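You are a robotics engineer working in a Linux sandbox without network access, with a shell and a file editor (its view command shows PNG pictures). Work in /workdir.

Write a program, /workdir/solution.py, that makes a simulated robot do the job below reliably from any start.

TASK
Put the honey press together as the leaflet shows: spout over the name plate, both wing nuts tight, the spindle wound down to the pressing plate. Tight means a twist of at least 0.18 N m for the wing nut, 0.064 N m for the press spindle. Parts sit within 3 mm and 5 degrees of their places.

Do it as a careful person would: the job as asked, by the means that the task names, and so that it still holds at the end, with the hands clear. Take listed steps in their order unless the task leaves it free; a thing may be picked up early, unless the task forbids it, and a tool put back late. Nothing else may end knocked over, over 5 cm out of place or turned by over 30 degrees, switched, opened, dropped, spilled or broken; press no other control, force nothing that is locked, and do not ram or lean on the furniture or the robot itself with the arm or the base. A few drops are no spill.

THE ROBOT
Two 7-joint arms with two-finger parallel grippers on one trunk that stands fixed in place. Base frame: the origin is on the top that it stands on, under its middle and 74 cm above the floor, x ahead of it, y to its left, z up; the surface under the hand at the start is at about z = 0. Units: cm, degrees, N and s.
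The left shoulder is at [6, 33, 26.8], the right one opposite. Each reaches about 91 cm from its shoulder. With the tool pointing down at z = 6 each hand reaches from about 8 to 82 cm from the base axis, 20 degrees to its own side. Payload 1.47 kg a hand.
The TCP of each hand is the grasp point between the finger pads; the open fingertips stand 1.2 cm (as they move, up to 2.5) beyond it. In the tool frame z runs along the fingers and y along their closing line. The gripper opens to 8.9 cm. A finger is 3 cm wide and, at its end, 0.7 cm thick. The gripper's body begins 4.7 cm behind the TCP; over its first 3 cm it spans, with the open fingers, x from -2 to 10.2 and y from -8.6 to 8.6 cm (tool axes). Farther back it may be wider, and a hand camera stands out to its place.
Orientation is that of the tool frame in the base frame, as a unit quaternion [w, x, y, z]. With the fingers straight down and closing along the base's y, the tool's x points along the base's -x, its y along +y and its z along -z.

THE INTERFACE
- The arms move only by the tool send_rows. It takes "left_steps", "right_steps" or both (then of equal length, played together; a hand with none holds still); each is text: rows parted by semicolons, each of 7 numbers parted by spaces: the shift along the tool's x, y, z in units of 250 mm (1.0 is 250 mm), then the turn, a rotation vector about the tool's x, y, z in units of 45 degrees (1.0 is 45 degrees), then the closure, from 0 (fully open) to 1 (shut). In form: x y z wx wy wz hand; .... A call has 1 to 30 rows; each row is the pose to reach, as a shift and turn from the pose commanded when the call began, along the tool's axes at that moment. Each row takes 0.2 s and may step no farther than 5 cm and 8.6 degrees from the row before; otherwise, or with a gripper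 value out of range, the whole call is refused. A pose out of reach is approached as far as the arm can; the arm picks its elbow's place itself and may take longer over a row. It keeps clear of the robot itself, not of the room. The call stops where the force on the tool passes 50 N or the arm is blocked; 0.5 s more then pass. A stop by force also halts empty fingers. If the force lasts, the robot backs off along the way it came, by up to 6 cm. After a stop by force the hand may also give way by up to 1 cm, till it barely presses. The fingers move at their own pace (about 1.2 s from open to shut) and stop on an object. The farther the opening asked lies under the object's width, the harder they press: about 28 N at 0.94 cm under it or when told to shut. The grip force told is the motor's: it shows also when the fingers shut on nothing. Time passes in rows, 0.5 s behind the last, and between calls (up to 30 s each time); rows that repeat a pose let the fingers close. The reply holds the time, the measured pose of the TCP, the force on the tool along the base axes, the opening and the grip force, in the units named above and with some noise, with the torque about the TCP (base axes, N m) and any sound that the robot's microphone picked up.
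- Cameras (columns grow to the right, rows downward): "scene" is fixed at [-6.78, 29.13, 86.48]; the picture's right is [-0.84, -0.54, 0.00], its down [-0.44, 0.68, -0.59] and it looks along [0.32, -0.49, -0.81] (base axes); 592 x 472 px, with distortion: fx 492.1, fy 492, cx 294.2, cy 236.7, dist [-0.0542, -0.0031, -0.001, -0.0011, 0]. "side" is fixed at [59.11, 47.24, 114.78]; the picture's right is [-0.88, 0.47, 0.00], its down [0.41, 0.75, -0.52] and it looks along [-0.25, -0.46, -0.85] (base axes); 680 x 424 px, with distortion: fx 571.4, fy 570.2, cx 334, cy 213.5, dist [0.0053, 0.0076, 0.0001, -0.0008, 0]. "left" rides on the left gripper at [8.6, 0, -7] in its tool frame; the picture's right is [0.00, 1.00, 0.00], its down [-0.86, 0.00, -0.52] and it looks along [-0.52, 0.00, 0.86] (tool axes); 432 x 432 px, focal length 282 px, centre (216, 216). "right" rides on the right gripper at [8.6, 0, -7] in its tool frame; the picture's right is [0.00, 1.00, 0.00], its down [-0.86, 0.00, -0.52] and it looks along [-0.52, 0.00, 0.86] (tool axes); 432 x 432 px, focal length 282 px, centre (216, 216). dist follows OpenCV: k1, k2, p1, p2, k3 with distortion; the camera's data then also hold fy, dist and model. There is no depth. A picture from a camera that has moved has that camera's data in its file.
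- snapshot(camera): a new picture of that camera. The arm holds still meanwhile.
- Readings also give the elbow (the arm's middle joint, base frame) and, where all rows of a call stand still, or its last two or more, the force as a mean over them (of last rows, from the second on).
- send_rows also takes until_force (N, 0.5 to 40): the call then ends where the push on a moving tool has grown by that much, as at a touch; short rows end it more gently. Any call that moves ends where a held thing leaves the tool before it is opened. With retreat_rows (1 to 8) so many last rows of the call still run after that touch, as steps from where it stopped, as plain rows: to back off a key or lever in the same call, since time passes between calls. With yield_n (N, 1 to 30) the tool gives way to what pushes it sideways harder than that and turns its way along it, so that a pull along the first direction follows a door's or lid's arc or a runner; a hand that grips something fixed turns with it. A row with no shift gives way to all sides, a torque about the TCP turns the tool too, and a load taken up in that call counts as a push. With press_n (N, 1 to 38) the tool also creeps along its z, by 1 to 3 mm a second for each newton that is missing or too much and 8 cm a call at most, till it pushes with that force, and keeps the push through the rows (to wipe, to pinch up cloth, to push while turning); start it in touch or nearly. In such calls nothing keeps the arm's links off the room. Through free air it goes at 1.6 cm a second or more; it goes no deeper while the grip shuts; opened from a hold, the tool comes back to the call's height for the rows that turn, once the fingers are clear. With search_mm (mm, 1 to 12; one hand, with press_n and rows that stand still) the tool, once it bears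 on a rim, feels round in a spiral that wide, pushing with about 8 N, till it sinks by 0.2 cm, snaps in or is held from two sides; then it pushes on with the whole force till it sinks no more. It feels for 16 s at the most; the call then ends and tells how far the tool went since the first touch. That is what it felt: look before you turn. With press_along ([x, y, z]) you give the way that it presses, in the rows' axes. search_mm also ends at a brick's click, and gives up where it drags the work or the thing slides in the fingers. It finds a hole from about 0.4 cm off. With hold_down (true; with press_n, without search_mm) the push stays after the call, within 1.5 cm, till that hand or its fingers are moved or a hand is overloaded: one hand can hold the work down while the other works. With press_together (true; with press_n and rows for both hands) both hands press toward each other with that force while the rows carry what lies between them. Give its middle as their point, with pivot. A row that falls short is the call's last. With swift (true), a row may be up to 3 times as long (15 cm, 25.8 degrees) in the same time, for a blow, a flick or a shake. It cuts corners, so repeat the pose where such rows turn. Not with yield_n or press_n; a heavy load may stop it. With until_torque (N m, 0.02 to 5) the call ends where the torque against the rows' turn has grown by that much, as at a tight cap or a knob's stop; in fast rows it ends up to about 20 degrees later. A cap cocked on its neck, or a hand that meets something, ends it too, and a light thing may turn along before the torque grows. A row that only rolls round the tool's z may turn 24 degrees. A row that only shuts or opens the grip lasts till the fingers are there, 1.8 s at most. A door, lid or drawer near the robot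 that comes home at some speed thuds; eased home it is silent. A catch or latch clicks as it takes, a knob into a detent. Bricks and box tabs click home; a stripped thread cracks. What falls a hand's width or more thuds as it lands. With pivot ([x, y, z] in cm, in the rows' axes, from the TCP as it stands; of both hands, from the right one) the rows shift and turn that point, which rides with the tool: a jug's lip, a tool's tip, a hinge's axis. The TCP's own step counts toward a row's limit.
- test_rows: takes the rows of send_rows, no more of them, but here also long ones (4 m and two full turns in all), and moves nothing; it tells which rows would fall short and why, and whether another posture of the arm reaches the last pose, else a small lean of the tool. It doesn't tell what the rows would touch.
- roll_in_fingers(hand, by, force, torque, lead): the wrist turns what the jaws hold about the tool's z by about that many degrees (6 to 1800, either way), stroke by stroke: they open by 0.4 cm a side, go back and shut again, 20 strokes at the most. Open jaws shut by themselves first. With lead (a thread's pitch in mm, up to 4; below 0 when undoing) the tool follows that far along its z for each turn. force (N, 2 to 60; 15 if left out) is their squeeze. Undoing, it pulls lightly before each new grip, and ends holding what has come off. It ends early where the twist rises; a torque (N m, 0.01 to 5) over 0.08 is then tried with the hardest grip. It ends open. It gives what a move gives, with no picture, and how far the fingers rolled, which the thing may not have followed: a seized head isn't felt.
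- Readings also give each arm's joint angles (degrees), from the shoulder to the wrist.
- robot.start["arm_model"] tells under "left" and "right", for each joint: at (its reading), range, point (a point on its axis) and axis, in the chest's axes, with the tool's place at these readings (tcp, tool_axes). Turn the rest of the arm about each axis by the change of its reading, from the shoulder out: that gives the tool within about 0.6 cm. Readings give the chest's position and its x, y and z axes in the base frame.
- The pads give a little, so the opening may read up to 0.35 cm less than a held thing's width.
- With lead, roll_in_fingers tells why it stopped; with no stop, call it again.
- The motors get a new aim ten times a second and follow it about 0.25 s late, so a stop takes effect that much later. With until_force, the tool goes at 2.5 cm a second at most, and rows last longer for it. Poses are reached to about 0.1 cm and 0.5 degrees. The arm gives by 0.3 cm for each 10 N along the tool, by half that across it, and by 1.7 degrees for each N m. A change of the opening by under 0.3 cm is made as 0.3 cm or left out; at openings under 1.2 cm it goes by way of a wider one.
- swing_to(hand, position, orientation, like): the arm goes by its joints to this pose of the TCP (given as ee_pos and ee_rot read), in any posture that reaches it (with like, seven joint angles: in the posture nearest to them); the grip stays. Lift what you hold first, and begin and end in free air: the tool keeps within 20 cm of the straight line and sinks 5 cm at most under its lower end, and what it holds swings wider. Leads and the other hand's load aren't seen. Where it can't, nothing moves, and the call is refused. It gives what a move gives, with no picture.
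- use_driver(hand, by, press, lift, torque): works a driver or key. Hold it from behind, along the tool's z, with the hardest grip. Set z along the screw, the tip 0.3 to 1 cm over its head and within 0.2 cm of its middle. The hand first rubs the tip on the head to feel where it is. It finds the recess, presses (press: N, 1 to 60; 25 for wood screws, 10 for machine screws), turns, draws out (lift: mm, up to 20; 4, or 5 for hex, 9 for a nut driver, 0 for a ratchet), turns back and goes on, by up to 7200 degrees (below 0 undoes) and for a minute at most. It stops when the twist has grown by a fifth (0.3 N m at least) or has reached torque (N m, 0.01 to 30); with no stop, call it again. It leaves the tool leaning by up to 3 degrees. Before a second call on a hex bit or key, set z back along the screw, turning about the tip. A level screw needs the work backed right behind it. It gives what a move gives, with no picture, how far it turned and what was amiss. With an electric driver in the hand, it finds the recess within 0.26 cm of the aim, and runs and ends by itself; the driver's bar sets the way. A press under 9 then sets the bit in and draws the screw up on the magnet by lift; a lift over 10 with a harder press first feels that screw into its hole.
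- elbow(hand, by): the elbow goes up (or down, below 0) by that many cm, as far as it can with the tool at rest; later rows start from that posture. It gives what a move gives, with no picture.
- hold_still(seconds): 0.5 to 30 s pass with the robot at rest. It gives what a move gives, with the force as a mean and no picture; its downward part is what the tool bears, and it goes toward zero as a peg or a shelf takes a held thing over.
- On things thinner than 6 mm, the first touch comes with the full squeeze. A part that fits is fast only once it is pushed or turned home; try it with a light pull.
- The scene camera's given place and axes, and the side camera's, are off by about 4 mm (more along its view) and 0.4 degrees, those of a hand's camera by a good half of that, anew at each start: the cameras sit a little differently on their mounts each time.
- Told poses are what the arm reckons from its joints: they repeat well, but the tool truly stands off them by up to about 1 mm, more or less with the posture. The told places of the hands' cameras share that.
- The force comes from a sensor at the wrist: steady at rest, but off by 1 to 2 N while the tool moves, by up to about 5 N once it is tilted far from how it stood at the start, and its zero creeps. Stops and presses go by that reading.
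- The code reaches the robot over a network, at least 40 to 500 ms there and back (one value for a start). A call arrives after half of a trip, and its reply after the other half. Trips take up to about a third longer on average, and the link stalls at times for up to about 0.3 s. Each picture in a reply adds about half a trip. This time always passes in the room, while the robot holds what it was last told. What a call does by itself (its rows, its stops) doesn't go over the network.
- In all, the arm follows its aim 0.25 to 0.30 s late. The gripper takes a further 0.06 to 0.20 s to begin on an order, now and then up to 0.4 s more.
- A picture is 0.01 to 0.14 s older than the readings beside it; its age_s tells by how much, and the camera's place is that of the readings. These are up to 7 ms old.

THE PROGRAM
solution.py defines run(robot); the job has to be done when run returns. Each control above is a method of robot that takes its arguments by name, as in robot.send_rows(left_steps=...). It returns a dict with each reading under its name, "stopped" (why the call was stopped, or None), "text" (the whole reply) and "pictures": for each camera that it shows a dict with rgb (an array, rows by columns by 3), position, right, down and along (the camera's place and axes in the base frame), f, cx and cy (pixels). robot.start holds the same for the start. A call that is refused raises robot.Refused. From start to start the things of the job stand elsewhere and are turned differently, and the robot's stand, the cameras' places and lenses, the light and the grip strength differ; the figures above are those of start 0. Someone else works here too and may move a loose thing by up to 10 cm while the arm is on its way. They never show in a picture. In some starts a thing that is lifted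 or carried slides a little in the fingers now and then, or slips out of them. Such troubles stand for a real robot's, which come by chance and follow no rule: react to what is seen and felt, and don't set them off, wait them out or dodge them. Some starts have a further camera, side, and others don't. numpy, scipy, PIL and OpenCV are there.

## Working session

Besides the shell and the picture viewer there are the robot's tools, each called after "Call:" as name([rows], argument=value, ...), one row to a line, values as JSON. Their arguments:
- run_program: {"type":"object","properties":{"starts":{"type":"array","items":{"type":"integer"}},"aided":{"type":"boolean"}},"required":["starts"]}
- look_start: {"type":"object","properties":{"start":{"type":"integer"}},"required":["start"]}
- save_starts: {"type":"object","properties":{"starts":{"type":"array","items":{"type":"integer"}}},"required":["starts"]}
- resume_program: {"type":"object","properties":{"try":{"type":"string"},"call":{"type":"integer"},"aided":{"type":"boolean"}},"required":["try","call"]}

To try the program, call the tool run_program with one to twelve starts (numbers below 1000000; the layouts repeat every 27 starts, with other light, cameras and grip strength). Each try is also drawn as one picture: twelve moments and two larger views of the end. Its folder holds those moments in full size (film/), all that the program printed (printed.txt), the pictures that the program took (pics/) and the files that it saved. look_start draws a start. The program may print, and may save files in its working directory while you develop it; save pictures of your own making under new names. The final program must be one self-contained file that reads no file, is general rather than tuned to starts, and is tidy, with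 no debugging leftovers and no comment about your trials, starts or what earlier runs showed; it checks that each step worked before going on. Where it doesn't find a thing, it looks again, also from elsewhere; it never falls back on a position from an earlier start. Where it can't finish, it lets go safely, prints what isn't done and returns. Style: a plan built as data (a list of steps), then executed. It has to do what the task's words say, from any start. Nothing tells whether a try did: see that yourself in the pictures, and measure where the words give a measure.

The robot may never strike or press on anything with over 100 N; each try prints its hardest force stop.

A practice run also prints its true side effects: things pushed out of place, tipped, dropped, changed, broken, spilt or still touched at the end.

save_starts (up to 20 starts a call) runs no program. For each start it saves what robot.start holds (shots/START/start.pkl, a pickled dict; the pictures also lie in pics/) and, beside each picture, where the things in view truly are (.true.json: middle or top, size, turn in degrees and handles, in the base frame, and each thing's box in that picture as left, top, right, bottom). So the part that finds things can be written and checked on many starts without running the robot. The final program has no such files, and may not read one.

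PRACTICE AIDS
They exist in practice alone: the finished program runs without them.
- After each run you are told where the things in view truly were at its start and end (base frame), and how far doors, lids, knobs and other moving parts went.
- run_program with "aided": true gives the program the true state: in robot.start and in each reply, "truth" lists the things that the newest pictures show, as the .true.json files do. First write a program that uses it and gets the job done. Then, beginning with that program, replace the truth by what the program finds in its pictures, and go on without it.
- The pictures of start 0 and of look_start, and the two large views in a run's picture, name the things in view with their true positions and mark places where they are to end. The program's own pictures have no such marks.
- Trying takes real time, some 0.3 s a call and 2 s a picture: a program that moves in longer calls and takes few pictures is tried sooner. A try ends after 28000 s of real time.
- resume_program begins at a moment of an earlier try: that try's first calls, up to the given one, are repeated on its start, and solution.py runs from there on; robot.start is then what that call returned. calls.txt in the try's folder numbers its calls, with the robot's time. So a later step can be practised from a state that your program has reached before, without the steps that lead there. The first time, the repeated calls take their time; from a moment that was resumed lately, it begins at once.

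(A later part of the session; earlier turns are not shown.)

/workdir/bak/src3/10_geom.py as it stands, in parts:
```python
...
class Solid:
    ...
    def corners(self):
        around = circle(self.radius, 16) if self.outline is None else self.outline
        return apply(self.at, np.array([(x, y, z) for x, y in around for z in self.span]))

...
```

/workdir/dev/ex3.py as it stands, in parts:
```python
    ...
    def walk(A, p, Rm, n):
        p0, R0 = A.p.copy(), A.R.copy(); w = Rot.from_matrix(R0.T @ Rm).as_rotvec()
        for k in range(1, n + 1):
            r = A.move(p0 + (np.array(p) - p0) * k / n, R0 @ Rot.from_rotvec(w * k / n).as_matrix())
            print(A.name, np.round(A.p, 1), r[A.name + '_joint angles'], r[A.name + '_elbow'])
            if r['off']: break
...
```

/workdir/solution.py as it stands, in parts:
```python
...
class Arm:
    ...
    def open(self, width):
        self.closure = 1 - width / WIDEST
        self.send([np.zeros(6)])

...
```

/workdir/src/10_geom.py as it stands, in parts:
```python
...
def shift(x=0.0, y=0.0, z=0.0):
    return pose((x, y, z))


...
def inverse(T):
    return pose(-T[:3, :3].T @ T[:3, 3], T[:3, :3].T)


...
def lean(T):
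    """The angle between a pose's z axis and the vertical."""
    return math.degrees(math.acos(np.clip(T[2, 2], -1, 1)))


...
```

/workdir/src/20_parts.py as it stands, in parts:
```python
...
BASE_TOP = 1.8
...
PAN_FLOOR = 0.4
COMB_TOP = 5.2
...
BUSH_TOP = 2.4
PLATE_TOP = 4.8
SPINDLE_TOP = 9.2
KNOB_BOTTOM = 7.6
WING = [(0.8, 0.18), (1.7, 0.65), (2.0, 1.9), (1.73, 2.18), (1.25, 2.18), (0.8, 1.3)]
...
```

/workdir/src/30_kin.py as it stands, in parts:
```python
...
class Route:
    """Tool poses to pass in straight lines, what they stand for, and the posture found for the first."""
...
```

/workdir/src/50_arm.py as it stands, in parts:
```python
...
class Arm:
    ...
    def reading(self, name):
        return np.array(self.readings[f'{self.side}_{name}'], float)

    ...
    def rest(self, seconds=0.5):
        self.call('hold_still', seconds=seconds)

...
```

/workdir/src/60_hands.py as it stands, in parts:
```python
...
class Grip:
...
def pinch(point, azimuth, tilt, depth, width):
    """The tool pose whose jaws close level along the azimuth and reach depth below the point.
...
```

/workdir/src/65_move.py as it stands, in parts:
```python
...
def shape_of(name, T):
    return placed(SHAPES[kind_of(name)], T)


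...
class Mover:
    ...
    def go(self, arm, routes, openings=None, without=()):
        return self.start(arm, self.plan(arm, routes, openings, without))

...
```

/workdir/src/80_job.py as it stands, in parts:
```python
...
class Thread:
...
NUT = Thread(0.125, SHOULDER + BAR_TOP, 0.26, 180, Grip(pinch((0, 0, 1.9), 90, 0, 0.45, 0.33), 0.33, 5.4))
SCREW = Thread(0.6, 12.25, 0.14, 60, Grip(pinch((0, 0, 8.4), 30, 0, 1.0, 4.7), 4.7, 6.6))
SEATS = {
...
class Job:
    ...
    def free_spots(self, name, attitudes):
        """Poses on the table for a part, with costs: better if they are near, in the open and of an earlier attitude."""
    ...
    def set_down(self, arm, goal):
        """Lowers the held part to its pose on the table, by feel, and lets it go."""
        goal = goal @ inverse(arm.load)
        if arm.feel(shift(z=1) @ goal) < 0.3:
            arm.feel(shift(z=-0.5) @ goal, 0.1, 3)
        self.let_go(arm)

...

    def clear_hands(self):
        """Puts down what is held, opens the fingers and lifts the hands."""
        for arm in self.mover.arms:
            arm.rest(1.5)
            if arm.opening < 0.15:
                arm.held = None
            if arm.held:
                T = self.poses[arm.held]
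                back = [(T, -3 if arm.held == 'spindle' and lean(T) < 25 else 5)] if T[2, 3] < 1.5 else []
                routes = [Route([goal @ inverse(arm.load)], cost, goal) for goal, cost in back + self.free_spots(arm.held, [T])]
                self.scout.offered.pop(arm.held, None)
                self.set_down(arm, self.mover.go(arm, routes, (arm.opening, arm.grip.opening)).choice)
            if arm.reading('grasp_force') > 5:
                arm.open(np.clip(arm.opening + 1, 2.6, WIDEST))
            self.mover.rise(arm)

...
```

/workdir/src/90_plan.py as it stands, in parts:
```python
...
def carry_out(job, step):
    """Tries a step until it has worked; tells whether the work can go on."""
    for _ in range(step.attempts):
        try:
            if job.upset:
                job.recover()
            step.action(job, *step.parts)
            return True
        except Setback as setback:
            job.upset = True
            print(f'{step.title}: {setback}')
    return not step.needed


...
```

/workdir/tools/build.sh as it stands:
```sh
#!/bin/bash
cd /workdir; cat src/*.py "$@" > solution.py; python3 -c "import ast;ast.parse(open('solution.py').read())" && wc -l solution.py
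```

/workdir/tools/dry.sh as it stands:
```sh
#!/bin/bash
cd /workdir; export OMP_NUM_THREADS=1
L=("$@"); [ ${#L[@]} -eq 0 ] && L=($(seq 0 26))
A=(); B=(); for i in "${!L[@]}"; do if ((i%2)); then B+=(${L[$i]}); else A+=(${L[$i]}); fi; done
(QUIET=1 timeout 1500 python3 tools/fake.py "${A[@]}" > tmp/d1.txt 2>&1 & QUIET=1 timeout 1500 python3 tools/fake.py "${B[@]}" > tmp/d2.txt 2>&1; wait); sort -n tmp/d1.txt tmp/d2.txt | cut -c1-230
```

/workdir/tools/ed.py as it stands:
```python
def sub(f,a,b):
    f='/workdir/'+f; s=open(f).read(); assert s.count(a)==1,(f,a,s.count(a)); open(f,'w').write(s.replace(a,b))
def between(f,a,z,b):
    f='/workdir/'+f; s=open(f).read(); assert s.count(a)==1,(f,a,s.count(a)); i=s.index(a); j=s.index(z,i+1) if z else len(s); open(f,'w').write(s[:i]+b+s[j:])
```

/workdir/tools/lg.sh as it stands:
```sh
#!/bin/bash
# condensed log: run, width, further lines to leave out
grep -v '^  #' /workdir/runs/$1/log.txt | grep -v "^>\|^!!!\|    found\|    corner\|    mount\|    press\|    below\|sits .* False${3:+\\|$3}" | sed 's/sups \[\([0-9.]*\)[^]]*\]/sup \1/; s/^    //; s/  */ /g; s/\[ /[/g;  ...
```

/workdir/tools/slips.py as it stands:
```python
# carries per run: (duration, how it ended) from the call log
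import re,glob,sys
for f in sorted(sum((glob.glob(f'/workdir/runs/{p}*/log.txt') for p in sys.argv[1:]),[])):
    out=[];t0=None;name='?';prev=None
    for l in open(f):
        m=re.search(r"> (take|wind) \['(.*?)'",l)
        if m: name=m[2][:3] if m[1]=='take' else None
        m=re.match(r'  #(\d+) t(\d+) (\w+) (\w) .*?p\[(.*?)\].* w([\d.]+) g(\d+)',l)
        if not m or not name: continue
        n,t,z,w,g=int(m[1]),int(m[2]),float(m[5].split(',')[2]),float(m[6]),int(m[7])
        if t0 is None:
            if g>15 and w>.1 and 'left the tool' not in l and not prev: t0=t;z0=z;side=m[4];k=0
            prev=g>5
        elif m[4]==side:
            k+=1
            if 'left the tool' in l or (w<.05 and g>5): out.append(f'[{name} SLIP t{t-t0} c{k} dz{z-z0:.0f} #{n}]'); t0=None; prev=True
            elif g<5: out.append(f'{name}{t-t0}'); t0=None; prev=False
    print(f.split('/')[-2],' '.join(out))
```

```bash
cd /workdir && for r in 118 111 117; do echo "=== $r"; tools/lg.sh 025_start$r 170 "in hand\|refit\|sits" | sed -n '1,60p' | cut -c1-150; done | head -150
```

```text
=== 118
inspected nut 1 [44.09 -9.12 0.92] h-77.0 l89.3 r2 sup 0.49 n154 err[0.02 -0.04 0.02] dh1.0
errand nut 1 14 spot right tilt 1 w4.0 q [19. -7. 14. 124. 1. 63. -161.] lift 2 to [31.38 -3.28 0.44] h-77.0 l30.0
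inspected nut 2 [16.93 -27.9 0.89] h-92.0 l90.0 r-1 sup 0.54 n120 err[-0.07 -0.07 -0.01] dh0.0
errand nut 2 14 spot none
errand nut 2 14 spot none
errand nut 2 14 spot none
errand nut 2 561 spot right tilt 35 w2.0 q [55. -17. 15. 146. 165. -81. -28.] lift 6 to [28.56 -3.42 0.89] h-62.0 l90.0 r-1
errand nut 2 3 spot right tilt 10 w4.0 q [27. -21. 30. 132. 1. 71. -154.] lift 2 to [27.92 -3.76 0.44] h-61.9 l30.0
errand nut 2 3 spot right tilt 11 w4.0 q [-31. -59. 55. 136. 55. 93. 156.] lift 2 to [27.92 -3.76 0.44] h-62.0 l30.0
errand nut 2 14 spot none
errand nut 2 14 spot none
errand nut 2 561 spot right tilt 30 w2.2 q [139. -87. -44. 150. -27. 133. 40.] lift 2 to [16.53 -25.36 0.89] h-122.0 l90.0 r-1
errand nut 2 3 spot none
errand nut 2 3 spot none
errand nut 2 561 spot right tilt 30 w2.2 q [139. -87. -44. 150. -27. 133. 40.] lift 12 to [27.23 10.34 0.89] h148.0 l90.0 r-1
errand nut 2 3 spot none
errand nut 2 3 spot none
errand nut 2 561 spot right tilt 30 w2.2 q [139. -87. -44. 150. -27. 133. 40.] lift 12 to [25.53 -10.36 0.89] h-122.0 l90.0 r-1
errand nut 2 3 spot right tilt 10 w4.0 q [24. -28. 25. 137. 9. 79. -105.] lift 2 to [24.98 -3.74 0.44] h-91.9 l30.0
errand nut 2 3 spot none
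errand nut 2 561 spot right tilt 35 w1.2 q [49. -15. 10. 145. 166. -82. -23.] lift 2 to [16.56 -24.42 0.89] h-62.0 l90.0 r-1
errand nut 2 3 spot none
errand nut 2 3 spot none
errand nut 2 561 spot right tilt 35 w1.6 q [55. -18. 13. 148. 164. -80. -29.] lift 20 to [49.23 2.94 0.89] h-32.0 l90.0 r-1
errand nut 2 3 spot right tilt 10 w4.0 q [86. 16. -48. 102. 3. 64. 160.] lift 2 to [48.12 1.93 0.44] h88.1 l30.0
errand nut 2 3 spot right tilt 11 w4.0 q [46. 18. -14. 91. 15. 76. 151.] lift 2 to [48.19 2.17 0.44] h58.0 l30.0
!! run_errand: something is in the way of the right hand
inspected nut 2 [16.92 -27.88 0.89] h-92.0 l88.2 r0 sup 0.54 n115 err[-0.08 -0.04 -0.01] dh-0.0
errand nut 2 14 spot none
errand nut 2 14 spot none
errand nut 2 14 spot none
errand nut 2 624 spot right tilt 30 w2.2 q [139. -84. -44. 148. -27. 132. 39.] lift 12 to [28.16 -4.67 0.89] h-152.0 l88.2 r0
errand nut 2 3 spot right tilt 11 w4.0 q [24. -13. 25. 125. 9. 77. -73.] lift 2 to [28.01 -3.39 0.44] h-61.4 l30.0
errand nut 2 3 spot right tilt 11 w4.0 q [-6. -50. 52. 141. 38. 67. -94.] lift 6 to [28. -3.86 0.44] h-122.6 l30.0
errand nut 2 14 spot none
errand nut 2 14 spot none
errand nut 2 624 spot right tilt 35 w1.2 q [49. -15. 10. 145. 166. -82. -23.] lift 2 to [16.55 -24.4 0.89] h-62.0 l88.2 r0
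errand nut 2 3 spot none
errand nut 2 3 spot none
errand nut 2 624 spot right tilt 30 w2.2 q [138. -87. -44. 150. -27. 133. 40.] lift 12 to [27.22 10.36 0.89] h148.0 l88.2 r0
errand nut 2 3 spot none
errand nut 2 3 spot none
errand nut 2 624 spot right tilt 30 w2.2 q [138. -87. -44. 150. -27. 133. 40.] lift 12 to [25.52 -10.34 0.89] h-122.0 l88.2 r0
errand nut 2 3 spot right tilt 11 w4.0 q [24. -27. 25. 136. 9. 80. -105.] lift 2 to [24.97 -3.71 0.44] h-91.4 l30.0
errand nut 2 3 spot none
errand nut 2 624 spot right tilt 30 w2.2 q [138. -87. -44. 150. -27. 133. 40.] lift 2 to [16.52 -25.34 0.89] h-122.0 l88.2 r0
errand nut 2 3 spot none
errand nut 2 3 spot none
errand nut 2 624 spot right tilt 35 w1.2 q [49. -15. 10. 145. 166. -82. -23.] lift 20 to [48.75 3.1 0.89] h-2.0 l88.2 r0
errand nut 2 3 spot right tilt 11 w4.0 q [42. 8. -0. 107. -9. 57. 138.] lift 2 to [48.24 1.92 0.44] h88.6 l30.0
errand nut 2 3 spot none
inspected spindle [41.05 -23.06 0.75] h-3.8 l0.8 sup 0.44 n97 err[-0.05 0.04 -0.05] dh-89.8
errand spindle 24 seat right tilt 1 w4.8 q [14. -22. 1. 126. 1. 77. 78.]
inspected pan [17.28 -1.96 0.05] h74.7 l0.2 sup 0.55 n616 err[0.07 -0.01 0.05] dh-0.3
errand pan 160 seat left tilt 0 w0.4 q [65. -13. 12. 128. 3. 65. 45.]
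inspected pan [28.03 -25.63 1.86] h179.6 l0.1 sup 0.60 n618 err[0.03 0. 0.06] dh0.6
inspected basket [20.17 -47.6 0.04] h0.0 l0.0 sup 0.61 n323 err[0.07 -0. 0.04] dh6.0
errand basket 288 seat right tilt 15 w8.6 q [-92. -48. 38. 140. 18. 93. -39.]
inspected basket [28.13 -25.67 2.21] h90.2 l0.1 sup 0.64 n334 err[0.03 0.03 0.01] dh6.2
inspected plate [36.53 -42.93 0.02] h-0.0 l0.1 sup 0.57 n222 err[0.03 -0.03 0.02] dh27.0
=== 111
inspected nut 1 [37.34 -29.87 0.95] h146.7 l89.7 r-0 sup 0.53 n161 err[0.04 -0.05 0.05] dh-0.3
errand nut 1 14 spot right tilt 20 w4.0 q [-66. -52. 66. 130. 27. 86. -76.] lift 20 to [17.27 -20.04 0.3] h-123.3 l20.0
errand nut 1 14 spot right tilt 10 w4.0 q [-68. -60. 60. 134. 39. 88. -86.] lift 2 to [49.71 -23.01 0.3] h116.7 l20.0
errand nut 1 16 seat right tilt 0 w1.8 q [-13. -4. 25. 121. 2. 63. 74.]
inspected nut 1 [49.71 -23.12 0.05] h118.8 l0.7 sup 0.59 n152 err[0.01 -0.02 0.05] dh-0.2
errand nut 1 16 seat right tilt 1 w1.8 q [-76. -33. 77. 119. 34. 72. 48.]
inspected nut 2 [34.14 -41.11 0.94] h106.6 l88.6 r-1 sup 0.57 n142 err[0.09 0.01 0.04] dh-0.4
errand nut 2 14 spot right tilt 50 w4.0 q [-110. -64. 84. 109. 19. 113. 116.] lift 2 to [40.84 -34.91 0.44] h106.6 l30.0
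inspected spindle [44.7 -12.89 0.69] h0.3 l1.3 sup 0.44 n98 err[-0.1 -0.09 -0.11] dh-88.7
errand spindle 24 seat right tilt 1 w4.8 q [-67. -42. 69. 109. 38. 91. 115.]
inspected pan [14.3 8.02 0.05] h22.4 l0.0 sup 0.50 n618 err[-0.01 -0.02 0.05] dh0.4
errand pan 160 seat right tilt 15 w0.4 q [-20. -28. 76. 118. 45. 74. 78.]
inspected pan [32.95 -10.6 1.85] h178.9 l0.1 sup 0.54 n615 err[0.05 -0.08 0.05] dh-0.1
inspected basket [15.43 -20.79 -0.01] h0.0 l0.0 sup 0.57 n294 err[0.03 0.01 -0.01] dh-29.0
errand basket 288 seat none
errand basket 144 spot right tilt 15 w0.5 q [-11. -66. 34. 143. 17. 105. -64.] lift 2 to [15.43 -17.78 0.] h-30.0 l0.0
errand basket 288 seat right tilt 15 w8.6 q [11. -51. 34. 143. 19. 97. -29.]
inspected basket [15.45 -17.85 -0.] h0.0 l0.1 sup 0.55 n303 err[0.05 -0.05 -0.] dh0.0
errand basket 288 seat right tilt 15 w8.6 q [-5. -56. 36. 143. 26. 102. -15.]
inspected basket [33. -10.67 2.21] h30.0 l0.1 sup 0.58 n334 err[0. -0.07 0.01] dh0.0
inspected plate [46.68 -38.26 0.01] h-0.0 l0.2 sup 0.56 n213 err[0.08 -0.06 0.01] dh20.0
errand plate 72 seat right tilt 0 w2.2 q [-95. -49. 66. 122. 43. 85. -114.]
!! run_errand: the plate is no longer where it was
inspected plate [55.45 -40.35 -0.01] h0.0 l0.3 sup 0.56 n192 err[0.05 -0.05 -0.01] dh14.0
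errand plate 72 seat right tilt 0 w2.2 q [-111. -31. 90. 105. 32. 77. -140.]
!! run_errand: the right arm was stopped in row 4 (right hand): the held thing left the tool
inspected plate [52.48 -36.27 0.05] h0.0 l0.1 sup 0.56 n214 err[-0.02 -0.07 0.05] dh9.0
errand plate 72 seat right tilt 0 w2.2 q [-103. -44. 77. 111. 43. 84. 133.]
inspected plate [33.02 -10.64 7.38] h120.1 l0.3 sup 0.45 n171 err[0.02 -0.04 -0.02] dh3.1
inspected bar [46.05 7.17 -0.01] h97.9 l0.1 sup 0.64 n426 err[0.05 -0.03 -0.01] dh-0.1
errand bar 24 seat right tilt 0 w3.0 q [28. 20. 21. 92. -7. 70. 132.]
!! run_errand: the right arm was stopped in row 9 (right hand): the held thing left the tool
inspected bar [46.38 7.19 0.04] h97.9 l0.1 sup 0.66 n410 err[0.08 -0.01 0.04] dh-0.1
errand bar 24 seat right tilt 0 w3.0 q [-80. -53. 94. 87. 52. 89. -84.]
!! run_errand: the right arm was stopped in row 9 (right hand): the held thing left the tool
inspected bar [46.25 7.14 0.02] h98.1 l0.1 sup 0.60 n441 err[0.05 -0.06 0.02] dh0.1
errand bar 24 seat right tilt 0 w3.0 q [40. 19. 6. 91. -2. 70. 128.]
inspected bar [33.12 -10.57 13.49] h90.1 l0.2 sup 0.58 n342 err[0.02 -0.07 -0.01] dh0.1
inspected nut 1 [34.12 -41.13 0.9] h106.3 l88.7 r0 sup 0.55 n142 err[0.07 -0.01 0.] dh-0.7
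errand nut 1 14 spot right tilt 50 w4.0 q [-114. -28. 105. 110. 1. 106. 145.] lift 2 to [34.82 -31.92 0.44] h106.3 l30.0
inspected nut 1 [34.51 -31.88 0.03] h106.7 l0.6 sup 0.59 n152 err[0.01 -0.08 0.03] dh-0.3
errand nut 1 16 seat right tilt 14 w1.8 q [-22. -34. 12. 145. 20. 76. -125.]
inspected nut 1 [33.02 -18.32 15.83] h73.6 l0.4 sup 0.45 n167 err[0.02 -0.02 0.03] dh1.6
inspected nut 1 [33.02 -18.33 15.09] h90.1 l0.6 sup 0.54 n161 err[0.02 -0.03 0.09] dh0.1
inspected nut 2 [49.69 -23.16 0.04] h119.2 l1.1 sup 0.54 n157 err[-0.01 -0.06 0.04] dh0.2
errand nut 2 16 seat right tilt 1 w1.8 q [-19. -5. 31. 121. 2. 63. 72.]
inspected nut 2 [33. -2.72 15.84] h163.5 l0.8 sup 0.48 n164 err[0. -0.02 0.04] dh-1.5
inspected nut 2 [33.02 -2.74 15.07] h-176.8 l0.3 sup 0.51 n154 err[0.02 -0.04 0.07] dh-0.8
inspected spindle [44.74 -12.85 0.69] h-1.6 l0.9 sup 0.42 n97 err[-0.06 -0.05 -0.11] dh89.4
errand spindle 24 seat right tilt 1 w4.8 q [15. -8. 11. 113. 2. 75. 27.]
inspected spindle [33.15 -10.51 15.14] h-106.1 l0.6 sup 0.47 n124 err[0.05 0.09 -0.16] dh88.9
inspected spindle [33.14 -10.56 12.28] h179.7 l0.1 sup 0.45 n101 err[0.04 0.04 -0.02] dh-30.3
=== 117
inspected nut 1 [45.43 -33.17 0.99] h157.6 l90.5 r0 sup 0.56 n156 err[-0.14 0.04 0.09] dh0.6
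errand nut 1 14 spot right tilt 35 w4.0 q [-23. 6. 43. 113. -29. 89. 140.] lift 2 to [39.71 -35.5 0.44] h157.6 l30.0
inspected nut 2 [20.6 -17.77 0.94] h115.4 l91.0 r1 sup 0.61 n135 err[-0.11 0.01 0.04] dh-0.6
errand nut 2 14 spot none
errand nut 2 14 spot none
errand nut 2 14 spot none
errand nut 2 591 spot right tilt 30 w1.2 q [12. -55. 45. 147. 6. 87. -77.] lift 2 to [15.28 -7.41 0.91] h25.4 l91.0 r1
errand nut 2 3 spot left tilt 11 w4.0 q [31. -8. 50. 120. -5. 68. 17.] lift 12 to [16.06 -8.11 0.44] h-35.0 l30.0
errand nut 2 3 spot right tilt 10 w4.0 q [36. -38. 20. 144. 17. 82. 112.] lift 2 to [27.32 12.54 0.44] h85.7 l30.0
errand nut 2 14 spot right tilt 10 w4.0 q [22. -43. 16. 150. 12. 82. 4.] lift 2 to [15.72 -16.79 0.44] h-4.6 l30.0
errand nut 2 16 seat right tilt 30 w1.8 q [23. -41. 9. 149. 22. 98. -149.]
inspected nut 2 [15.72 -16.76 -0.01] h-5.5 l0.4 sup 0.57 n137 err[-0.08 -0.06 -0.01] dh0.5
errand nut 2 16 seat right tilt 30 w1.8 q [22. -41. 9. 149. 22. 97. -149.]
inspected spindle [51.88 -17.53 0.4] h-108.9 l68.8 r11 sup 0.48 n200 err[4.85 -5.91 0.05] dh58.1
errand spindle 10 seat none
errand spindle 10 spot none
errand spindle 1037 spot right tilt 0 w4.9 q [-5. -12. 29. 122. 6. 68. 45.] lift 2 to [46.58 -9.75 0.37] h-168.9 l68.8 r11
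errand spindle 10 seat right tilt 40 w4.7 q [55. 29. -3. 78. -26. 102. 135.]
inspected pan [20.01 4.59 0.05] h158.3 l0.2 sup 0.53 n615 err[-0.08 -0.04 0.05] dh0.3
errand pan 160 seat right tilt 0 w0.4 q [51. -13. 10. 128. 3. 65. -9.]
inspected pan [32.88 -15.47 1.86] h-178.4 l0.3 sup 0.60 n589 err[-0.12 -0.02 0.06] dh-0.4
inspected basket [24.49 -34.49 0.03] h0.0 l0.1 sup 0.63 n294 err[-0.11 0.01 0.03] dh53.0
errand basket 288 seat right tilt 15 w8.6 q [-14. -43. 16. 145. 3. 90. -34.]
inspected basket [32.84 -15.52 2.21] h29.5 l0.1 sup 0.62 n333 err[-0.06 -0.02 0.01] dh52.5
inspected plate [42.75 -41.1 0.03] h-0.0 l0.1 sup 0.59 n218 err[-0.15 0.1 0.03] dh-52.0
errand plate 72 seat right tilt 0 w2.2 q [-86. -43. 57. 128. 35. 80. -14.]
inspected plate [32.9 -15.46 7.39] h90.0 l0.3 sup 0.53 n175 err[-0.1 0.04 -0.01] dh-51.0
inspected bar [44.27 11.33 0.08] h82.0 l0.1 sup 0.68 n454 err[-0.13 0.03 0.08] dh0.0
errand bar 24 seat right tilt 0 w3.0 q [-80. -58. 91. 82. 58. 93. -64.]
!! run_errand: the bar is no longer where it was
inspected bar [49.22 15.33 0.02] h84.8 l0.0 sup 0.68 n348 err[-0.18 0.03 0.02] dh-0.2
errand bar 24 seat right tilt 0 w3.0 q [46. 38. 4. 62. -2. 80. 144.]
inspected bar [32.87 -15.47 13.47] h89.9 l0.1 sup 0.63 n351 err[-0.13 0.03 -0.03] dh-0.1
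inspected nut 1 [45.41 -33.19 0.92] h157.4 l89.8 r2 sup 0.58 n157 err[-0.16 0.02 0.02] dh0.4
errand nut 1 14 spot right tilt 35 w4.0 q [-4. 5. 22. 113. -27. 88. 138.] lift 2 to [39.69 -35.52 0.44] h157.4 l30.0
```

```bash
cd /workdir && python3 tools/slips.py 018 019 020 021 024 025 2>/dev/null | grep -o "^[0-9]*_start[0-9]*\|\[[^]]*\]" | tr '\n' ' ' | sed 's/ \(0[0-9]*_start\)/\n\1/g' | grep SLIP | cut -c1-200; echo; for p in 018 019 020 021 024 025; do python3 tools/slips.py $p 2>/dev/null | grep -o "^[0-9]*_start[0-9]*\|\[[^]]*\]" | tr '\n' ' ' | sed 's/ \(0[0-9]*_start\)/\n\1/g' | grep SLIP| cut -c1-200; done | sort -u; for d in runs/01[89]_* runs/02*; do echo "$(basename $d): $(tail -3 $d/printed.txt | grep -c 'is assembled')"; done | tr '\n' ' '
```

```text
018_start2 [nut SLIP t3 c2 dz10 #87]
019_start11 [nut SLIP t12 c5 dz21 #95] [nut SLIP t9 c4 dz21 #160]
019_start2 [nut SLIP t19 c6 dz3 #92]
020_start0 [nut SLIP t1 c1 dz-0 #122]
020_start11 [nut SLIP t10 c5 dz22 #260] [nut SLIP t9 c5 dz21 #365]
020_start16 [nut SLIP t3 c2 dz14 #171]
020_start29 [nut SLIP t4 c2 dz20 #250]
020_start38 [nut SLIP t8 c4 dz22 #258] [nut SLIP t11 c5 dz17 #326]
021_start13 [pla SLIP t3 c2 dz10 #270] [nut SLIP t2 c2 dz2 #487]
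021_start14 [bar SLIP t3 c2 dz12 #297]
021_start17 [nut SLIP t5 c3 dz3 #350]
021_start18 [bas SLIP t4 c2 dz11 #187] [spi SLIP t4 c2 dz10 #1361]
021_start5 [pan SLIP t4 c2 dz20 #128] [pan SLIP t3 c2 dz9 #192]
021_start9 [nut SLIP t3 c2 dz10 #371]
024_start20 [pla SLIP t3 c2 dz11 #271]
024_start23 [bar SLIP t8 c4 dz21 #382] [bar SLIP t4 c3 dz3 #477]
024_start60 [spi SLIP t2 c2 dz7 #896]
024_start66 [nut SLIP t4 c3 dz2 #102] [pla SLIP t4 c2 dz21 #414] [nut SLIP t3 c2 dz2 #863]
025_start111 [pla SLIP t8 c5 dz22 #370] [bar SLIP t3 c2 dz16 #489] [bar SLIP t3 c2 dz16 #554]
025_start112 [pla SLIP t4 c2 dz13 #570]
025_start115 [spi SLIP t4 c3 dz3 #895]

018_start2 [nut SLIP t3 c2 dz10 #87]
019_start11 [nut SLIP t12 c5 dz21 #95] [nut SLIP t9 c4 dz21 #160]
019_start2 [nut SLIP t19 c6 dz3 #92]
020_start0 [nut SLIP t1 c1 dz-0 #122]
020_start11 [nut SLIP t10 c5 dz22 #260] [nut SLIP t9 c5 dz21 #365]
020_start16 [nut SLIP t3 c2 dz14 #171]
020_start29 [nut SLIP t4 c2 dz20 #250]
020_start38 [nut SLIP t8 c4 dz22 #258] [nut SLIP t11 c5 dz17 #326] 
021_start13 [pla SLIP t3 c2 dz10 #270] [nut SLIP t2 c2 dz2 #487]
021_start14 [bar SLIP t3 c2 dz12 #297]
021_start17 [nut SLIP t5 c3 dz3 #350]
021_start18 [bas SLIP t4 c2 dz11 #187] [spi SLIP t4 c2 dz10 #1361]
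021_start5 [pan SLIP t4 c2 dz20 #128] [pan SLIP t3 c2 dz9 #192]
021_start9 [nut SLIP t3 c2 dz10 #371] 
024_start20 [pla SLIP t3 c2 dz11 #271]
024_start23 [bar SLIP t8 c4 dz21 #382] [bar SLIP t4 c3 dz3 #477]
024_start60 [spi SLIP t2 c2 dz7 #896]
024_start66 [nut SLIP t4 c3 dz2 #102] [pla SLIP t4 c2 dz21 #414] [nut SLIP t3 c2 dz2 #863]
025_start111 [pla SLIP t8 c5 dz22 #370] [bar SLIP t3 c2 dz16 #489] [bar SLIP t3 c2 dz16 #554]
025_start112 [pla SLIP t4 c2 dz13 #570]
025_start115 [spi SLIP t4 c3 dz3 #895]
018_start0: 0 018_start11: 0 018_start2: 0 018_start6: 0 019_start0: 0 019_start11: 0 019_start2: 0 019_start6: 1 020_start0: 1 020_start11: 0 020_start16: 1 020_start2: 1 020_start29: 1 020_start38: 0 021_start10: 0 021_start13: 0 021_start14: 0 021_start15: 1 021_start17: 1 021_start18: 1 021_start19: 1 021_start3: 1 021_start4: 1 021_start5: 1 021_start7: 1 021_start9: 0 022_start14: 1 023_start1: 0 024_start20: 1 024_start21: 1 024_start22: 1 024_start23: 1 024_start24: 1 024_start25: 1 024_start26: 1 024_start54: 1 024_start56: 1 024_start60: 0 024_start66: 1 024_start70: 1 025_start111: 1 025_start112: 1 025_start113: 1 025_start114: 1 025_start115: 1 025_start117: 1 025_start118: 1 025_start121: 1 025_start122: 1 025_start126: 1 025_start127: 1 025_start130: 1 
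```

```bash
cd /workdir && tools/build.sh && cat > tools/unused.py <<'EOF'
import ast, re, collections
src = open('/workdir/solution.py').read(); tree = ast.parse(src)
words = collections.Counter(re.findall(r'[A-Za-z_]\w*', src))
for node in ast.walk(tree):
    names = []
    if isinstance(node, (ast.FunctionDef, ast.ClassDef)): names = [node.name]
    elif isinstance(node, ast.Assign): names = [n.id if isinstance(n, ast.Name) else n.attr for t in node.targets for n in ast.walk(t) if isinstance(n, (ast.Name, ast.Attribute))]
    elif isinstance(node, ast.AnnAssign): names = [node.target.id]
    elif isinstance(node, (ast.Import, ast.ImportFrom)): names = [a.asname or a.name for a in node.names]
    for n in names:
        if words[n] < 2: print('unused', n, node.lineno)
for f in ast.walk(tree):
    if isinstance(f, ast.FunctionDef):
        loads = {n.id for n in ast.walk(f) if isinstance(n, ast.Name) and isinstance(n.ctx, ast.Load)}
        for n in {n.id for n in ast.walk(f) if isinstance(n, ast.Name) and isinstance(n.ctx, ast.Store)} | {a.arg for a in f.args.args}:
            if n not in loads and n not in ('_', 'self'): print('local', f.name, n)
print('longest', sorted(((len(l), i + 1) for i, l in enumerate(src.split('\n'))), reverse=True)[:8])
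EOF
python3 tools/unused.py; sed -n '110,215p' src/10_geom.py; sed -n '1,60p;190,317p' src/30_kin.py
```

```text
2096 solution.py
unused PLATE_TOP 229
unused SPINDLE_TOP 230
local search score
longest [(136, 1700), (136, 1061), (135, 1565), (135, 1460), (133, 1670), (133, 1397), (131, 1770), (131, 668)]
    def __init__(self, span, outline=None, radius=None, bore=0.0, at=None, colour=None, foot=True):
        self.span, self.radius, self.bore, self.colour, self.foot = span, radius, bore, colour, foot
        self.outline = None if outline is None else np.array(outline, float)
        self.normals = np.array([[0, 0, -1.0], [0, 0, 1.0]])
        self.offsets = np.array([-span[0], span[1]], float)
        if outline is not None:
            side = np.roll(self.outline, -1, 0) - self.outline
            out = unit(np.c_[side[:, 1], -side[:, 0]])
            out *= np.sign(np.sum(out * (self.outline - self.outline.mean(0)), 1))[:, None]
            self.normals = np.r_[self.normals, np.c_[out, np.zeros(len(out))]]
            self.offsets = np.r_[self.offsets, np.sum(out * self.outline, 1)]
        self.at = np.eye(4)
        self.corners = np.array([(x, y, z) for x, y in (circle(radius, 16) if outline is None else outline) for z in span])
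        self.move(self.at if at is None else at)

    def move(self, T):
        self.at, self.corners = T @ self.at, apply(T, self.corners)
        self.bounds = np.array([self.corners.min(0), self.corners.max(0)])
        return self

    def placed(self, T):
        return copy.copy(self).move(T)

    def distance(self, points):
        """Signed distance of points from the surface; never too large."""
        local = self.at[:3, :3].T @ (points.reshape(-1, 3) - self.at[:3, 3]).T
        along = np.maximum(self.span[0] - local[2], local[2] - self.span[1])
        if self.outline is None:
            across = np.sqrt(local[0] ** 2 + local[1] ** 2)
            across = np.maximum(across - self.radius, self.bore - across if self.bore else -np.inf)
        else:
            across = (self.normals[2:] @ local - self.offsets[2:, None]).max(0)
        outside = np.sqrt(np.maximum(along, 0) ** 2 + np.maximum(across, 0) ** 2)
        return (outside + np.minimum(np.maximum(along, across), 0)).reshape(points.shape[:-1])

    def hides(self, eye, points):
        """Which of the points the solid hides from the eye."""
        back = inverse(self.at)
        eye = apply(back, eye)
        ray = apply(back, points) - eye
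        slope = ray @ self.normals.T
        t = (self.offsets - 0.01 - self.normals @ eye) / np.where(np.abs(slope) < 1e-9, 1e-9, slope)
        enter = np.where(slope <= -1e-9, t, 0).max(1)
        leave = np.where(slope > -1e-9, t, 1).min(1)
        hollow = 0
        if self.outline is None:
            a, b = np.sum(ray[:, :2] ** 2, 1) + 1e-12, ray[:, :2] @ eye[:2]

            def chord(radius):
                half = np.sqrt(np.maximum(b * b - a * (eye[:2] @ eye[:2] - radius ** 2), 0))
                return np.maximum(enter, (-b - half) / a), np.minimum(leave, (half - b) / a)

            enter, leave = chord(self.radius - 0.02)
            if self.bore:
                first, last = chord(self.bore + 0.02)
                hollow = np.maximum(last - first, 0)
        return (leave - enter - hollow) * np.linalg.norm(ray, axis=1) > 0.01

    def edges(self, eye, step):
        """Points on the edges and on the contour seen from the eye, and their tangents."""
        lines, points, tangents = [], [], []
        ends = self.span if self.foot else self.span[1:]
        ex, ey, _ = apply(inverse(self.at), eye)
        if self.outline is None:
            for radius, z in itertools.product({self.radius, self.bore} - {0}, ends):
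                x, y = circle(1, max(12, int(2 * np.pi * radius / step))).T
                points.append(np.c_[radius * x, radius * y, np.full(len(x), z)])
                tangents.append(np.c_[-y, x, 0 * x])
            if math.hypot(ex, ey) > self.radius:
                for side in (-1, 1):
                    a = math.atan2(ey, ex) + side * math.acos(self.radius / math.hypot(ex, ey))
                    lines.append([(self.radius * math.cos(a), self.radius * math.sin(a), z) for z in self.span])
        else:
            facing = self.normals[2:, :2] @ (ex, ey) > self.offsets[2:]
            sharp = (facing != np.roll(facing, 1)) | (len(facing) == 4)
            for a, b, shows in zip(self.outline, np.roll(self.outline, -1, 0), sharp):
                lines += [[(*a, z), (*b, z)] for z in ends] + [[(*a, z) for z in self.span]] * int(shows)
        for a, b in np.array(lines, float).reshape(-1, 2, 3):
            count = int(np.linalg.norm(b - a) / step + 0.5)
            points.append(a + (b - a) * ((np.arange(count) + 0.5) / max(count, 1))[:, None])
            tangents.append(np.tile(unit(b - a), (count, 1)))
        return apply(self.at, np.concatenate(points)), np.concatenate(tangents) @ self.at[:3, :3].T


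def box(xs, ys, zs, **more):
    return Solid(zs, [(xs[0], ys[0]), (xs[1], ys[0]), (xs[1], ys[1]), (xs[0], ys[1])], **more)


def tube(radius, span, bore=0.0, **more):
    return Solid(span, radius=radius, bore=bore, **more)


def placed(solids, T):
    return [solid.placed(T) for solid in solids]


def concealed(eye, points, solids):
    """Which of the points some solid hides from the eye."""
    hidden = np.zeros(len(points), bool)
    line = np.linspace(eye, points.mean(0), 12)
    slack = np.linalg.norm(line[1] - line[0]) + np.linspace(0, np.linalg.norm(points - line[-1], axis=1).max(), 12)
    for solid in solids:
        if np.any(solid.distance(line) < slack):
            hidden |= solid.hides(eye, points)
    return hidden


# ---------------------------------------------------------------------------- model of the arms

LINKS = np.array([[0, 0, 0], [0, 0, 0], [0, 0, 29.3], [5.25, 0, 0], [-7.75, 0, 34.25], [0, 0, 0],
                  [-7.6, 0, 9.7], [0, 0, 14.98]])
CAMERA = shift(8.585, 0, -7.008) @ turn('y', -31.13) @ turn('z', 90)
WIDEST = 8.88
# link, one end, other end, radius: of the right arm; the left one is its mirror image
CAPSULES = [(0, (0, -1.5, 0), (0, 5, 0), 5.3),
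            (1, (0, 8, 0), (0, 8, 12), 4.8), (1, (0, 5, 12.5), (0, 0, 12.5), 5.0), (1, (0, 0, 16), (0, 0, 19), 4.7),
            (2, (0, 0, -7), (4, 0, -2), 4.7), (2, (5.25, 1, 0), (5.25, -5, 0), 4.9),
            (3, (0, -7.5, 0), (-7.75, -7.5, 9), 4.3), (3, (-7.75, -4, 9.5), (-7.75, 0, 9.5), 4.6),
            (3, (-7.75, 0, 13), (-7.75, 0, 18), 4.3),
            (4, (0, -1, -14), (0, -6, -7), 3.7), (4, (0, -6.3, -3.5), (0, -6.3, 0), 3.7),
            (5, (0, -3, 0), (0, 1.5, 0), 4.2), (5, (-4, 0, 0), (-7.6, 0, -1), 4.2), (5, (-7.6, 0, 2), (-7.6, 0, 9), 4.1)]
MAST = [((0, 0, 0), (0, 0, 5), 5.0), ((7, 0, 8), (-11, 0, 10), 3.5), ((0.5, 0, 10), (-16.5, 0, 70), 2.4),
        ((-15, 0, 76), (-11, 0, 83), 7.0)]
# margins to the room: of the links, the hand's body, the fingers and the travelling hand; to the robot itself
LINK_MARGIN, HAND_MARGIN, FINGER_MARGIN, TRAVEL_MARGIN, SELF_MARGIN = 1.8, 0.7, 0.08, 2.2, 1.0


def beads(a, b, radius, gap=3.5):
    """Spheres (x, y, z, radius) that fill a capsule."""
    count = 1 + math.ceil(math.dist(a, b) / gap)
    return np.c_[np.linspace(a, b, count), np.full(count, radius)]


def fingertip(opening):
    """How far the fingertips stand beyond the TCP."""
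    return math.sqrt(5.5 ** 2 - (opening / 2 - 0.89) ** 2) - 3.0


def finger_spheres(opening):
    y, z = opening / 2, fingertip(opening)
    side = [(x, y + 0.35, z - back, 0.35) for x in np.linspace(-1.2, 1.2, 5) for back in (0.35, 0.95)]
    side += [(x, y + 0.6, z - back, 0.6) for x in (-0.95, 0, 0.95) for back in (1.5, 2.5, 3.5)]
    return np.array([(x, s * y, z, r) for x, y, z, r in side for s in (-1, 1)])


def hand_spheres(opening):
    y, z = opening / 2, fingertip(opening)
    a = math.radians(40.2) - math.asin((y - 0.89) / 5.5)
    knuckle = (3.5 + 4.4 * math.cos(a) - 2.4 * math.sin(a), -9.1 + 4.4 * math.sin(a) + 2.4 * math.cos(a))
    side = [(0, y + 1.3, z - 5, 1.4), (0, (y + 1.3 + knuckle[0]) / 2, (z - 5 + knuckle[1]) / 2, 1.4),
            (0, *knuckle, 1.3), (0, 1.2, -6.7, 2.1), (0, 3.6, -6.7, 2.1), (1.3, 4.7, -5.5, 0.8),
            (-1.3, 4.7, -5.5, 0.8), (0, 2.7, -9.5, 2.9), (0, 1.2, -12.5, 3.9), (0, 4.8, -16.5, 1.3)]
    middle = [(8.7, 0, -8.3, 2.8), (5.3, 0, -11, 1.4), (-4, 0, -10, 2.6), (-4, 0, -13, 2.6), (0, 0, -9, 3.0)]
    return np.array([(x, s * y, z, r) for x, y, z, r in side for s in (-1, 1)] + middle)


def hand_solids(opening):
    """What of the hand gets in the way of its camera."""
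    y, z = opening / 2, fingertip(opening)
    return [box((-1.6, 1.6), sorted((s * (y - 0.08), s * (y + thick))), span) for s in (-1, 1)
            for thick, span in ((0.85, (z - 1, z + 0.1)), (1.35, (z - 4.3, z - 0.7)), (4.5, (-8, z - 4)))]


def carried(frames, spheres):
    """The spheres' middles for each of many poses."""
    return (frames[:, :3, :3] @ spheres[:, :3].T + frames[:, :3, 3:]).transpose(0, 2, 1)
                np.minimum(q - self.limits[0] - 8, self.limits[1] - 8 - q).min(1) / 8,
                (q[:, 3] - 35) / 8]
        return np.min(gaps, 0)

    def follow(self, q, tools, room):
        """Runs each posture along its row of tool poses; gives the last posture and least clearance."""
        q, gap = q.copy(), np.full(len(q), np.inf)
        for k in range(tools.shape[1]):
            alive = np.flatnonzero(gap > -1)
            if not len(alive):
                break
            q[alive], miss = self.track(q[alive], tools[alive, k], 2)
            gap[alive] = np.min([gap[alive], np.where(miss < 0.1, self.steadiness(q[alive]), -9),
                                 self.clearance(q[alive], room)], 0)
        return q, gap

    def way(self, start, goal, room, tilt=180):
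        """Postures between which the joints may move in straight lines from start to goal."""
        ends = np.array([start, goal])
        end_gaps = np.minimum(self.clearance(ends, room), 1.0) - 0.15
        pointing = self.frames(ends)[:, 7, :3, 2]
        upright = np.cos(min(np.pi, np.arccos(np.clip(-pointing[:, 2].max(), -1, 1)) + np.radians(tilt)))

        def free(q):
            away = np.abs(q[:, None] - ends).max(2)
            need = np.minimum(end_gaps + np.maximum(away - 6, 0) / 15, 1.0).min(1)
            return (self.clearance(q, room) >= need) & (-self.frames(q)[:, 7, 2, 2] >= upright)

        def line(a, b):
            return np.linspace(a, b, 2 + int(np.max(np.abs(b - a) * [2, 2, 2, 2, 1, 1, 0.6]) / 5))

        if free(line(start, goal)).all():
            return [goal]
        rng = np.random.default_rng(2)
        for spread, unfold in ((1.0, 0), (2.0, 0), (1.0, 60), (2.0, 60)):
            nodes = start + (goal - start) * rng.uniform(-0.2, 1.2, (500, 1)).clip(0, 1) \
                + rng.normal(0, spread, (500, 7)) * rng.uniform(4, 20, (500, 1))
            nodes[:, 3] -= rng.uniform(0, unfold, 500)
            nodes = np.r_[ends, nodes[free(nodes) & (self.steadiness(nodes) > 0)][:160]]
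            lengths = np.linalg.norm((nodes[:, None] - nodes) * [1, 1, 1, 1, 0.7, 0.7, 0.4], axis=2) + 15
            checked = set()
            for _ in range(500):
                cost, before = dijkstra(lengths, indices=0, return_predecessors=True)
                if not np.isfinite(cost[1]):
                    break
                path = [1]
                while path[0]:
                    path.insert(0, before[path[0]])
                for a, b in zip(path, path[1:]):
                    if (a, b) not in checked and not free(line(nodes[a], nodes[b])).all():
                        lengths[a, b] = lengths[b, a] = 0
                        break
                    checked.add((a, b))
                else:
                    return list(nodes[path[1:]])
        return None


def sampled(corners, step=2.5, angle=12):
    """Tool poses along many routes, each given by its corner poses."""
    corners = np.array(corners)
    tools = [corners[:, 0]]
    for A, B in zip(corners.transpose(1, 0, 2, 3), corners.transpose(1, 0, 2, 3)[1:]):
        move = B[:, :3, 3] - A[:, :3, 3]
        spin = Rotation.from_matrix(A[:, :3, :3].transpose(0, 2, 1) @ B[:, :3, :3]).as_rotvec(degrees=True)
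        count = max(1, math.ceil(max(np.linalg.norm(move, axis=1).max() / step,
                                     np.linalg.norm(spin, axis=1).max() / angle)))
        for t in np.arange(1, count + 1) / count:
            T = A.copy()
            T[:, :3, 3] += t * move
            T[:, :3, :3] = A[:, :3, :3] @ Rotation.from_rotvec(t * spin, degrees=True).as_matrix()
            tools.append(T)
    return np.stack(tools, 1)


def crowding(gap):
    """The cost of little clearance."""
    return 3 * np.exp(-np.clip(gap, 0, 3))


@dataclass
class Route:
    """Tool poses to pass in straight lines, what they stand for, and the posture found for the first."""
    corners: list
    cost: float = 0.0
    choice: object = None
    posture: np.ndarray = None
    straight: bool = False


def solve(chain, now, routes, room, travel, batch=20):
    """The routes that the arm can run, best first. The room 'travel' holds for the way there."""
    tools = sampled([route.corners for route in routes])
    gap = room.hand_gap(tools.reshape(-1, 4, 4)).reshape(len(routes), -1).min(1)
    gap = np.minimum(gap, travel.hand_gap(tools[:, 0]))
    here, room_now = chain.frames(now)[0, 7], chain.clearance(now[None], travel)[0]
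    own = np.array([route.cost for route in routes])
    least = own + crowding(gap)
    turning = np.array([apart(here, T)[1] for T in tools[:, 0]])
    order = [k for k in np.argsort(least + turning / 300, kind='stable') if gap[k] >= 0]

    def rate(q, which, straight):
        _, gaps = chain.follow(q, tools[which], room)
        costs = own[which] + crowding(gaps) + 0.5 * (not straight) + np.abs(q - now) @ [1, 1, 1, 1, 1, 1, 0.3] / 250 \
            + np.maximum(np.abs(q) - [130, 55, 130, 155, 130, 130, 135], 0).sum(1) / 30 + 2.5 * (q[:, 5] < 0)
        return [Route(routes[k].corners, cost, routes[k].choice, posture, straight)
                for k, cost, posture, left in zip(which, costs, q, gaps) if left >= 0]

    def settled(k, slack):
        return found and min(route.cost for route in found) < least[k] + slack

    found = []
    for first in range(0, len(order), batch):
        chosen = np.array(order[first:first + batch])
        if settled(chosen[0], 3):
            break
        q, gaps = chain.follow(np.tile(now, (len(chosen), 1)), sampled([[here, T] for T in tools[chosen, 0]])[:, 1:], travel)
        good = (gaps >= min(0.3, room_now - 0.1)) & (turning[chosen] < 150)
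        found += rate(q[good], chosen[good], True)
        if settled(chosen[0], 1.3):
            break
        seeds = np.r_[[now], chain.starts[:800 // len(chosen)]]
        which = np.repeat(chosen, len(seeds))
        q, _ = chain.track(np.tile(seeds, (len(chosen), 1)), tools[which, 0], 14, 1e-2)
        q, miss = chain.track(wrap(q), tools[which, 0], 2)
        good = (miss < 0.05) & np.all((q > chain.limits[0]) & (q < chain.limits[1]), 1)
        found += rate(q[good], which[good], False)
    return sorted(found, key=lambda route: route.cost)
```

```bash
cd /workdir && cat > tmp/e.py <<'EOF'
exec(open('tools/ed.py').read())
sub('src/20_parts.py', "PLATE_TOP = 4.8\nSPINDLE_TOP = 9.2\n", "PLATE_TOP = 4.85\n")
sub('src/80_job.py', "SCREW = Thread(0.6, 12.25, 0.14, 60, Grip(pinch((0, 0, 8.4), 30, 0, 1.0, 4.7), 4.7, 6.6))",
    "SCREW = Thread(0.6, BASE_TOP + PAN_FLOOR + COMB_TOP + PLATE_TOP, 0.14, 60, Grip(pinch((0, 0, 8.4), 30, 0, 1.0, 4.7), 4.7, 6.6))")
between('src/80_job.py', "    def clear_hands(self):", "            if arm.reading('grasp_force') > 5:", '''    def put_back(self, arm):
        """Sets the held part down where it came from, or on a free spot, or else straight below."""
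        name, T = arm.held, self.poses[arm.held]
        back = [(T, -3 if name == 'spindle' and lean(T) < 25 else 5)] if T[2, 3] < 1.5 else []
        routes = [Route([goal @ inverse(arm.load)], cost, goal) for goal, cost in back + self.free_spots(name, [T])]
        self.scout.offered.pop(name, None)
        try:
            goal = self.mover.go(arm, routes, (arm.opening, arm.grip.opening)).choice
        except NoRoom:
            T = arm.tool @ arm.load
            goal = shift(z=-min(solid.corners[:, 2].min() for solid in shape_of(name, T))) @ T
        self.set_down(arm, goal)

    def clear_hands(self):
        """Puts down what is held, opens the fingers and lifts the hands."""
        for arm in self.mover.arms:
            arm.rest(1.5)
            if arm.opening < 0.15:
                arm.held = None
            if arm.held:
                self.put_back(arm)
''')
sub('src/90_plan.py', "        except Setback as setback:\n", "        except (Setback, ValueError, LookupError) as setback:\n")
EOF
cat tools/ed.py; python3 tmp/e.py; sed -n '/def put_back/,$p' src/80_job.py
```

```text
def sub(f,a,b):
    f='/workdir/'+f; s=open(f).read(); assert s.count(a)==1,(f,a,s.count(a)); open(f,'w').write(s.replace(a,b))
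def between(f,a,z,b):
    f='/workdir/'+f; s=open(f).read(); assert s.count(a)==1,(f,a,s.count(a)); i=s.index(a); j=s.index(z,i+1) if z else len(s); open(f,'w').write(s[:i]+b+s[j:])
    def put_back(self, arm):
        """Sets the held part down where it came from, or on a free spot, or else straight below."""
        name, T = arm.held, self.poses[arm.held]
        back = [(T, -3 if name == 'spindle' and lean(T) < 25 else 5)] if T[2, 3] < 1.5 else []
        routes = [Route([goal @ inverse(arm.load)], cost, goal) for goal, cost in back + self.free_spots(name, [T])]
        self.scout.offered.pop(name, None)
        try:
            goal = self.mover.go(arm, routes, (arm.opening, arm.grip.opening)).choice
        except NoRoom:
            T = arm.tool @ arm.load
            goal = shift(z=-min(solid.corners[:, 2].min() for solid in shape_of(name, T))) @ T
        self.set_down(arm, goal)

    def clear_hands(self):
        """Puts down what is held, opens the fingers and lifts the hands."""
        for arm in self.mover.arms:
            arm.rest(1.5)
            if arm.opening < 0.15:
                arm.held = None
            if arm.held:
                self.put_back(arm)
            if arm.reading('grasp_force') > 5:
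                arm.open(np.clip(arm.opening + 1, 2.6, WIDEST))
            self.mover.rise(arm)

    def recover(self):
        self.clear_hands()
        if 'frame' in self.poses:
            self.scout.survey()
        self.upset = False
```

```bash
cd /workdir && tools/build.sh && python3 tools/unused.py && tools/dry.sh 1 8 && cp solution.py bak/final1.py
```

```text
2104 solution.py
local search score
longest [(136, 1699), (136, 1060), (135, 1564), (135, 1459), (133, 1669), (133, 1396), (131, 1769), (131, 667)]
1 23s calls 413 swings 51 gap 2.2(e basketr156) | c3+0 pnR0 c8+8 btR29(w0.5) >0/7cm/up2 c8+0 btR14 c3+0 peR0 c2+0 brR0 c5+5 n1R10 >30/7cm/up2 c2+0 n1R0 c8+0 n2R14 c1+0 seR0
8 26s calls 416 swings 53 gap 1.9(wing nutr299) | c4+0 pnR0 c3+0 btR0 c3+0 peR15 c2+0 brR0 c5+5 n1R10 >30/11cm/up2 c3+0 n1R0 c6+5 n2R20 >10/2cm/up2 c8+0 n2R14 c5+0 seR14
```

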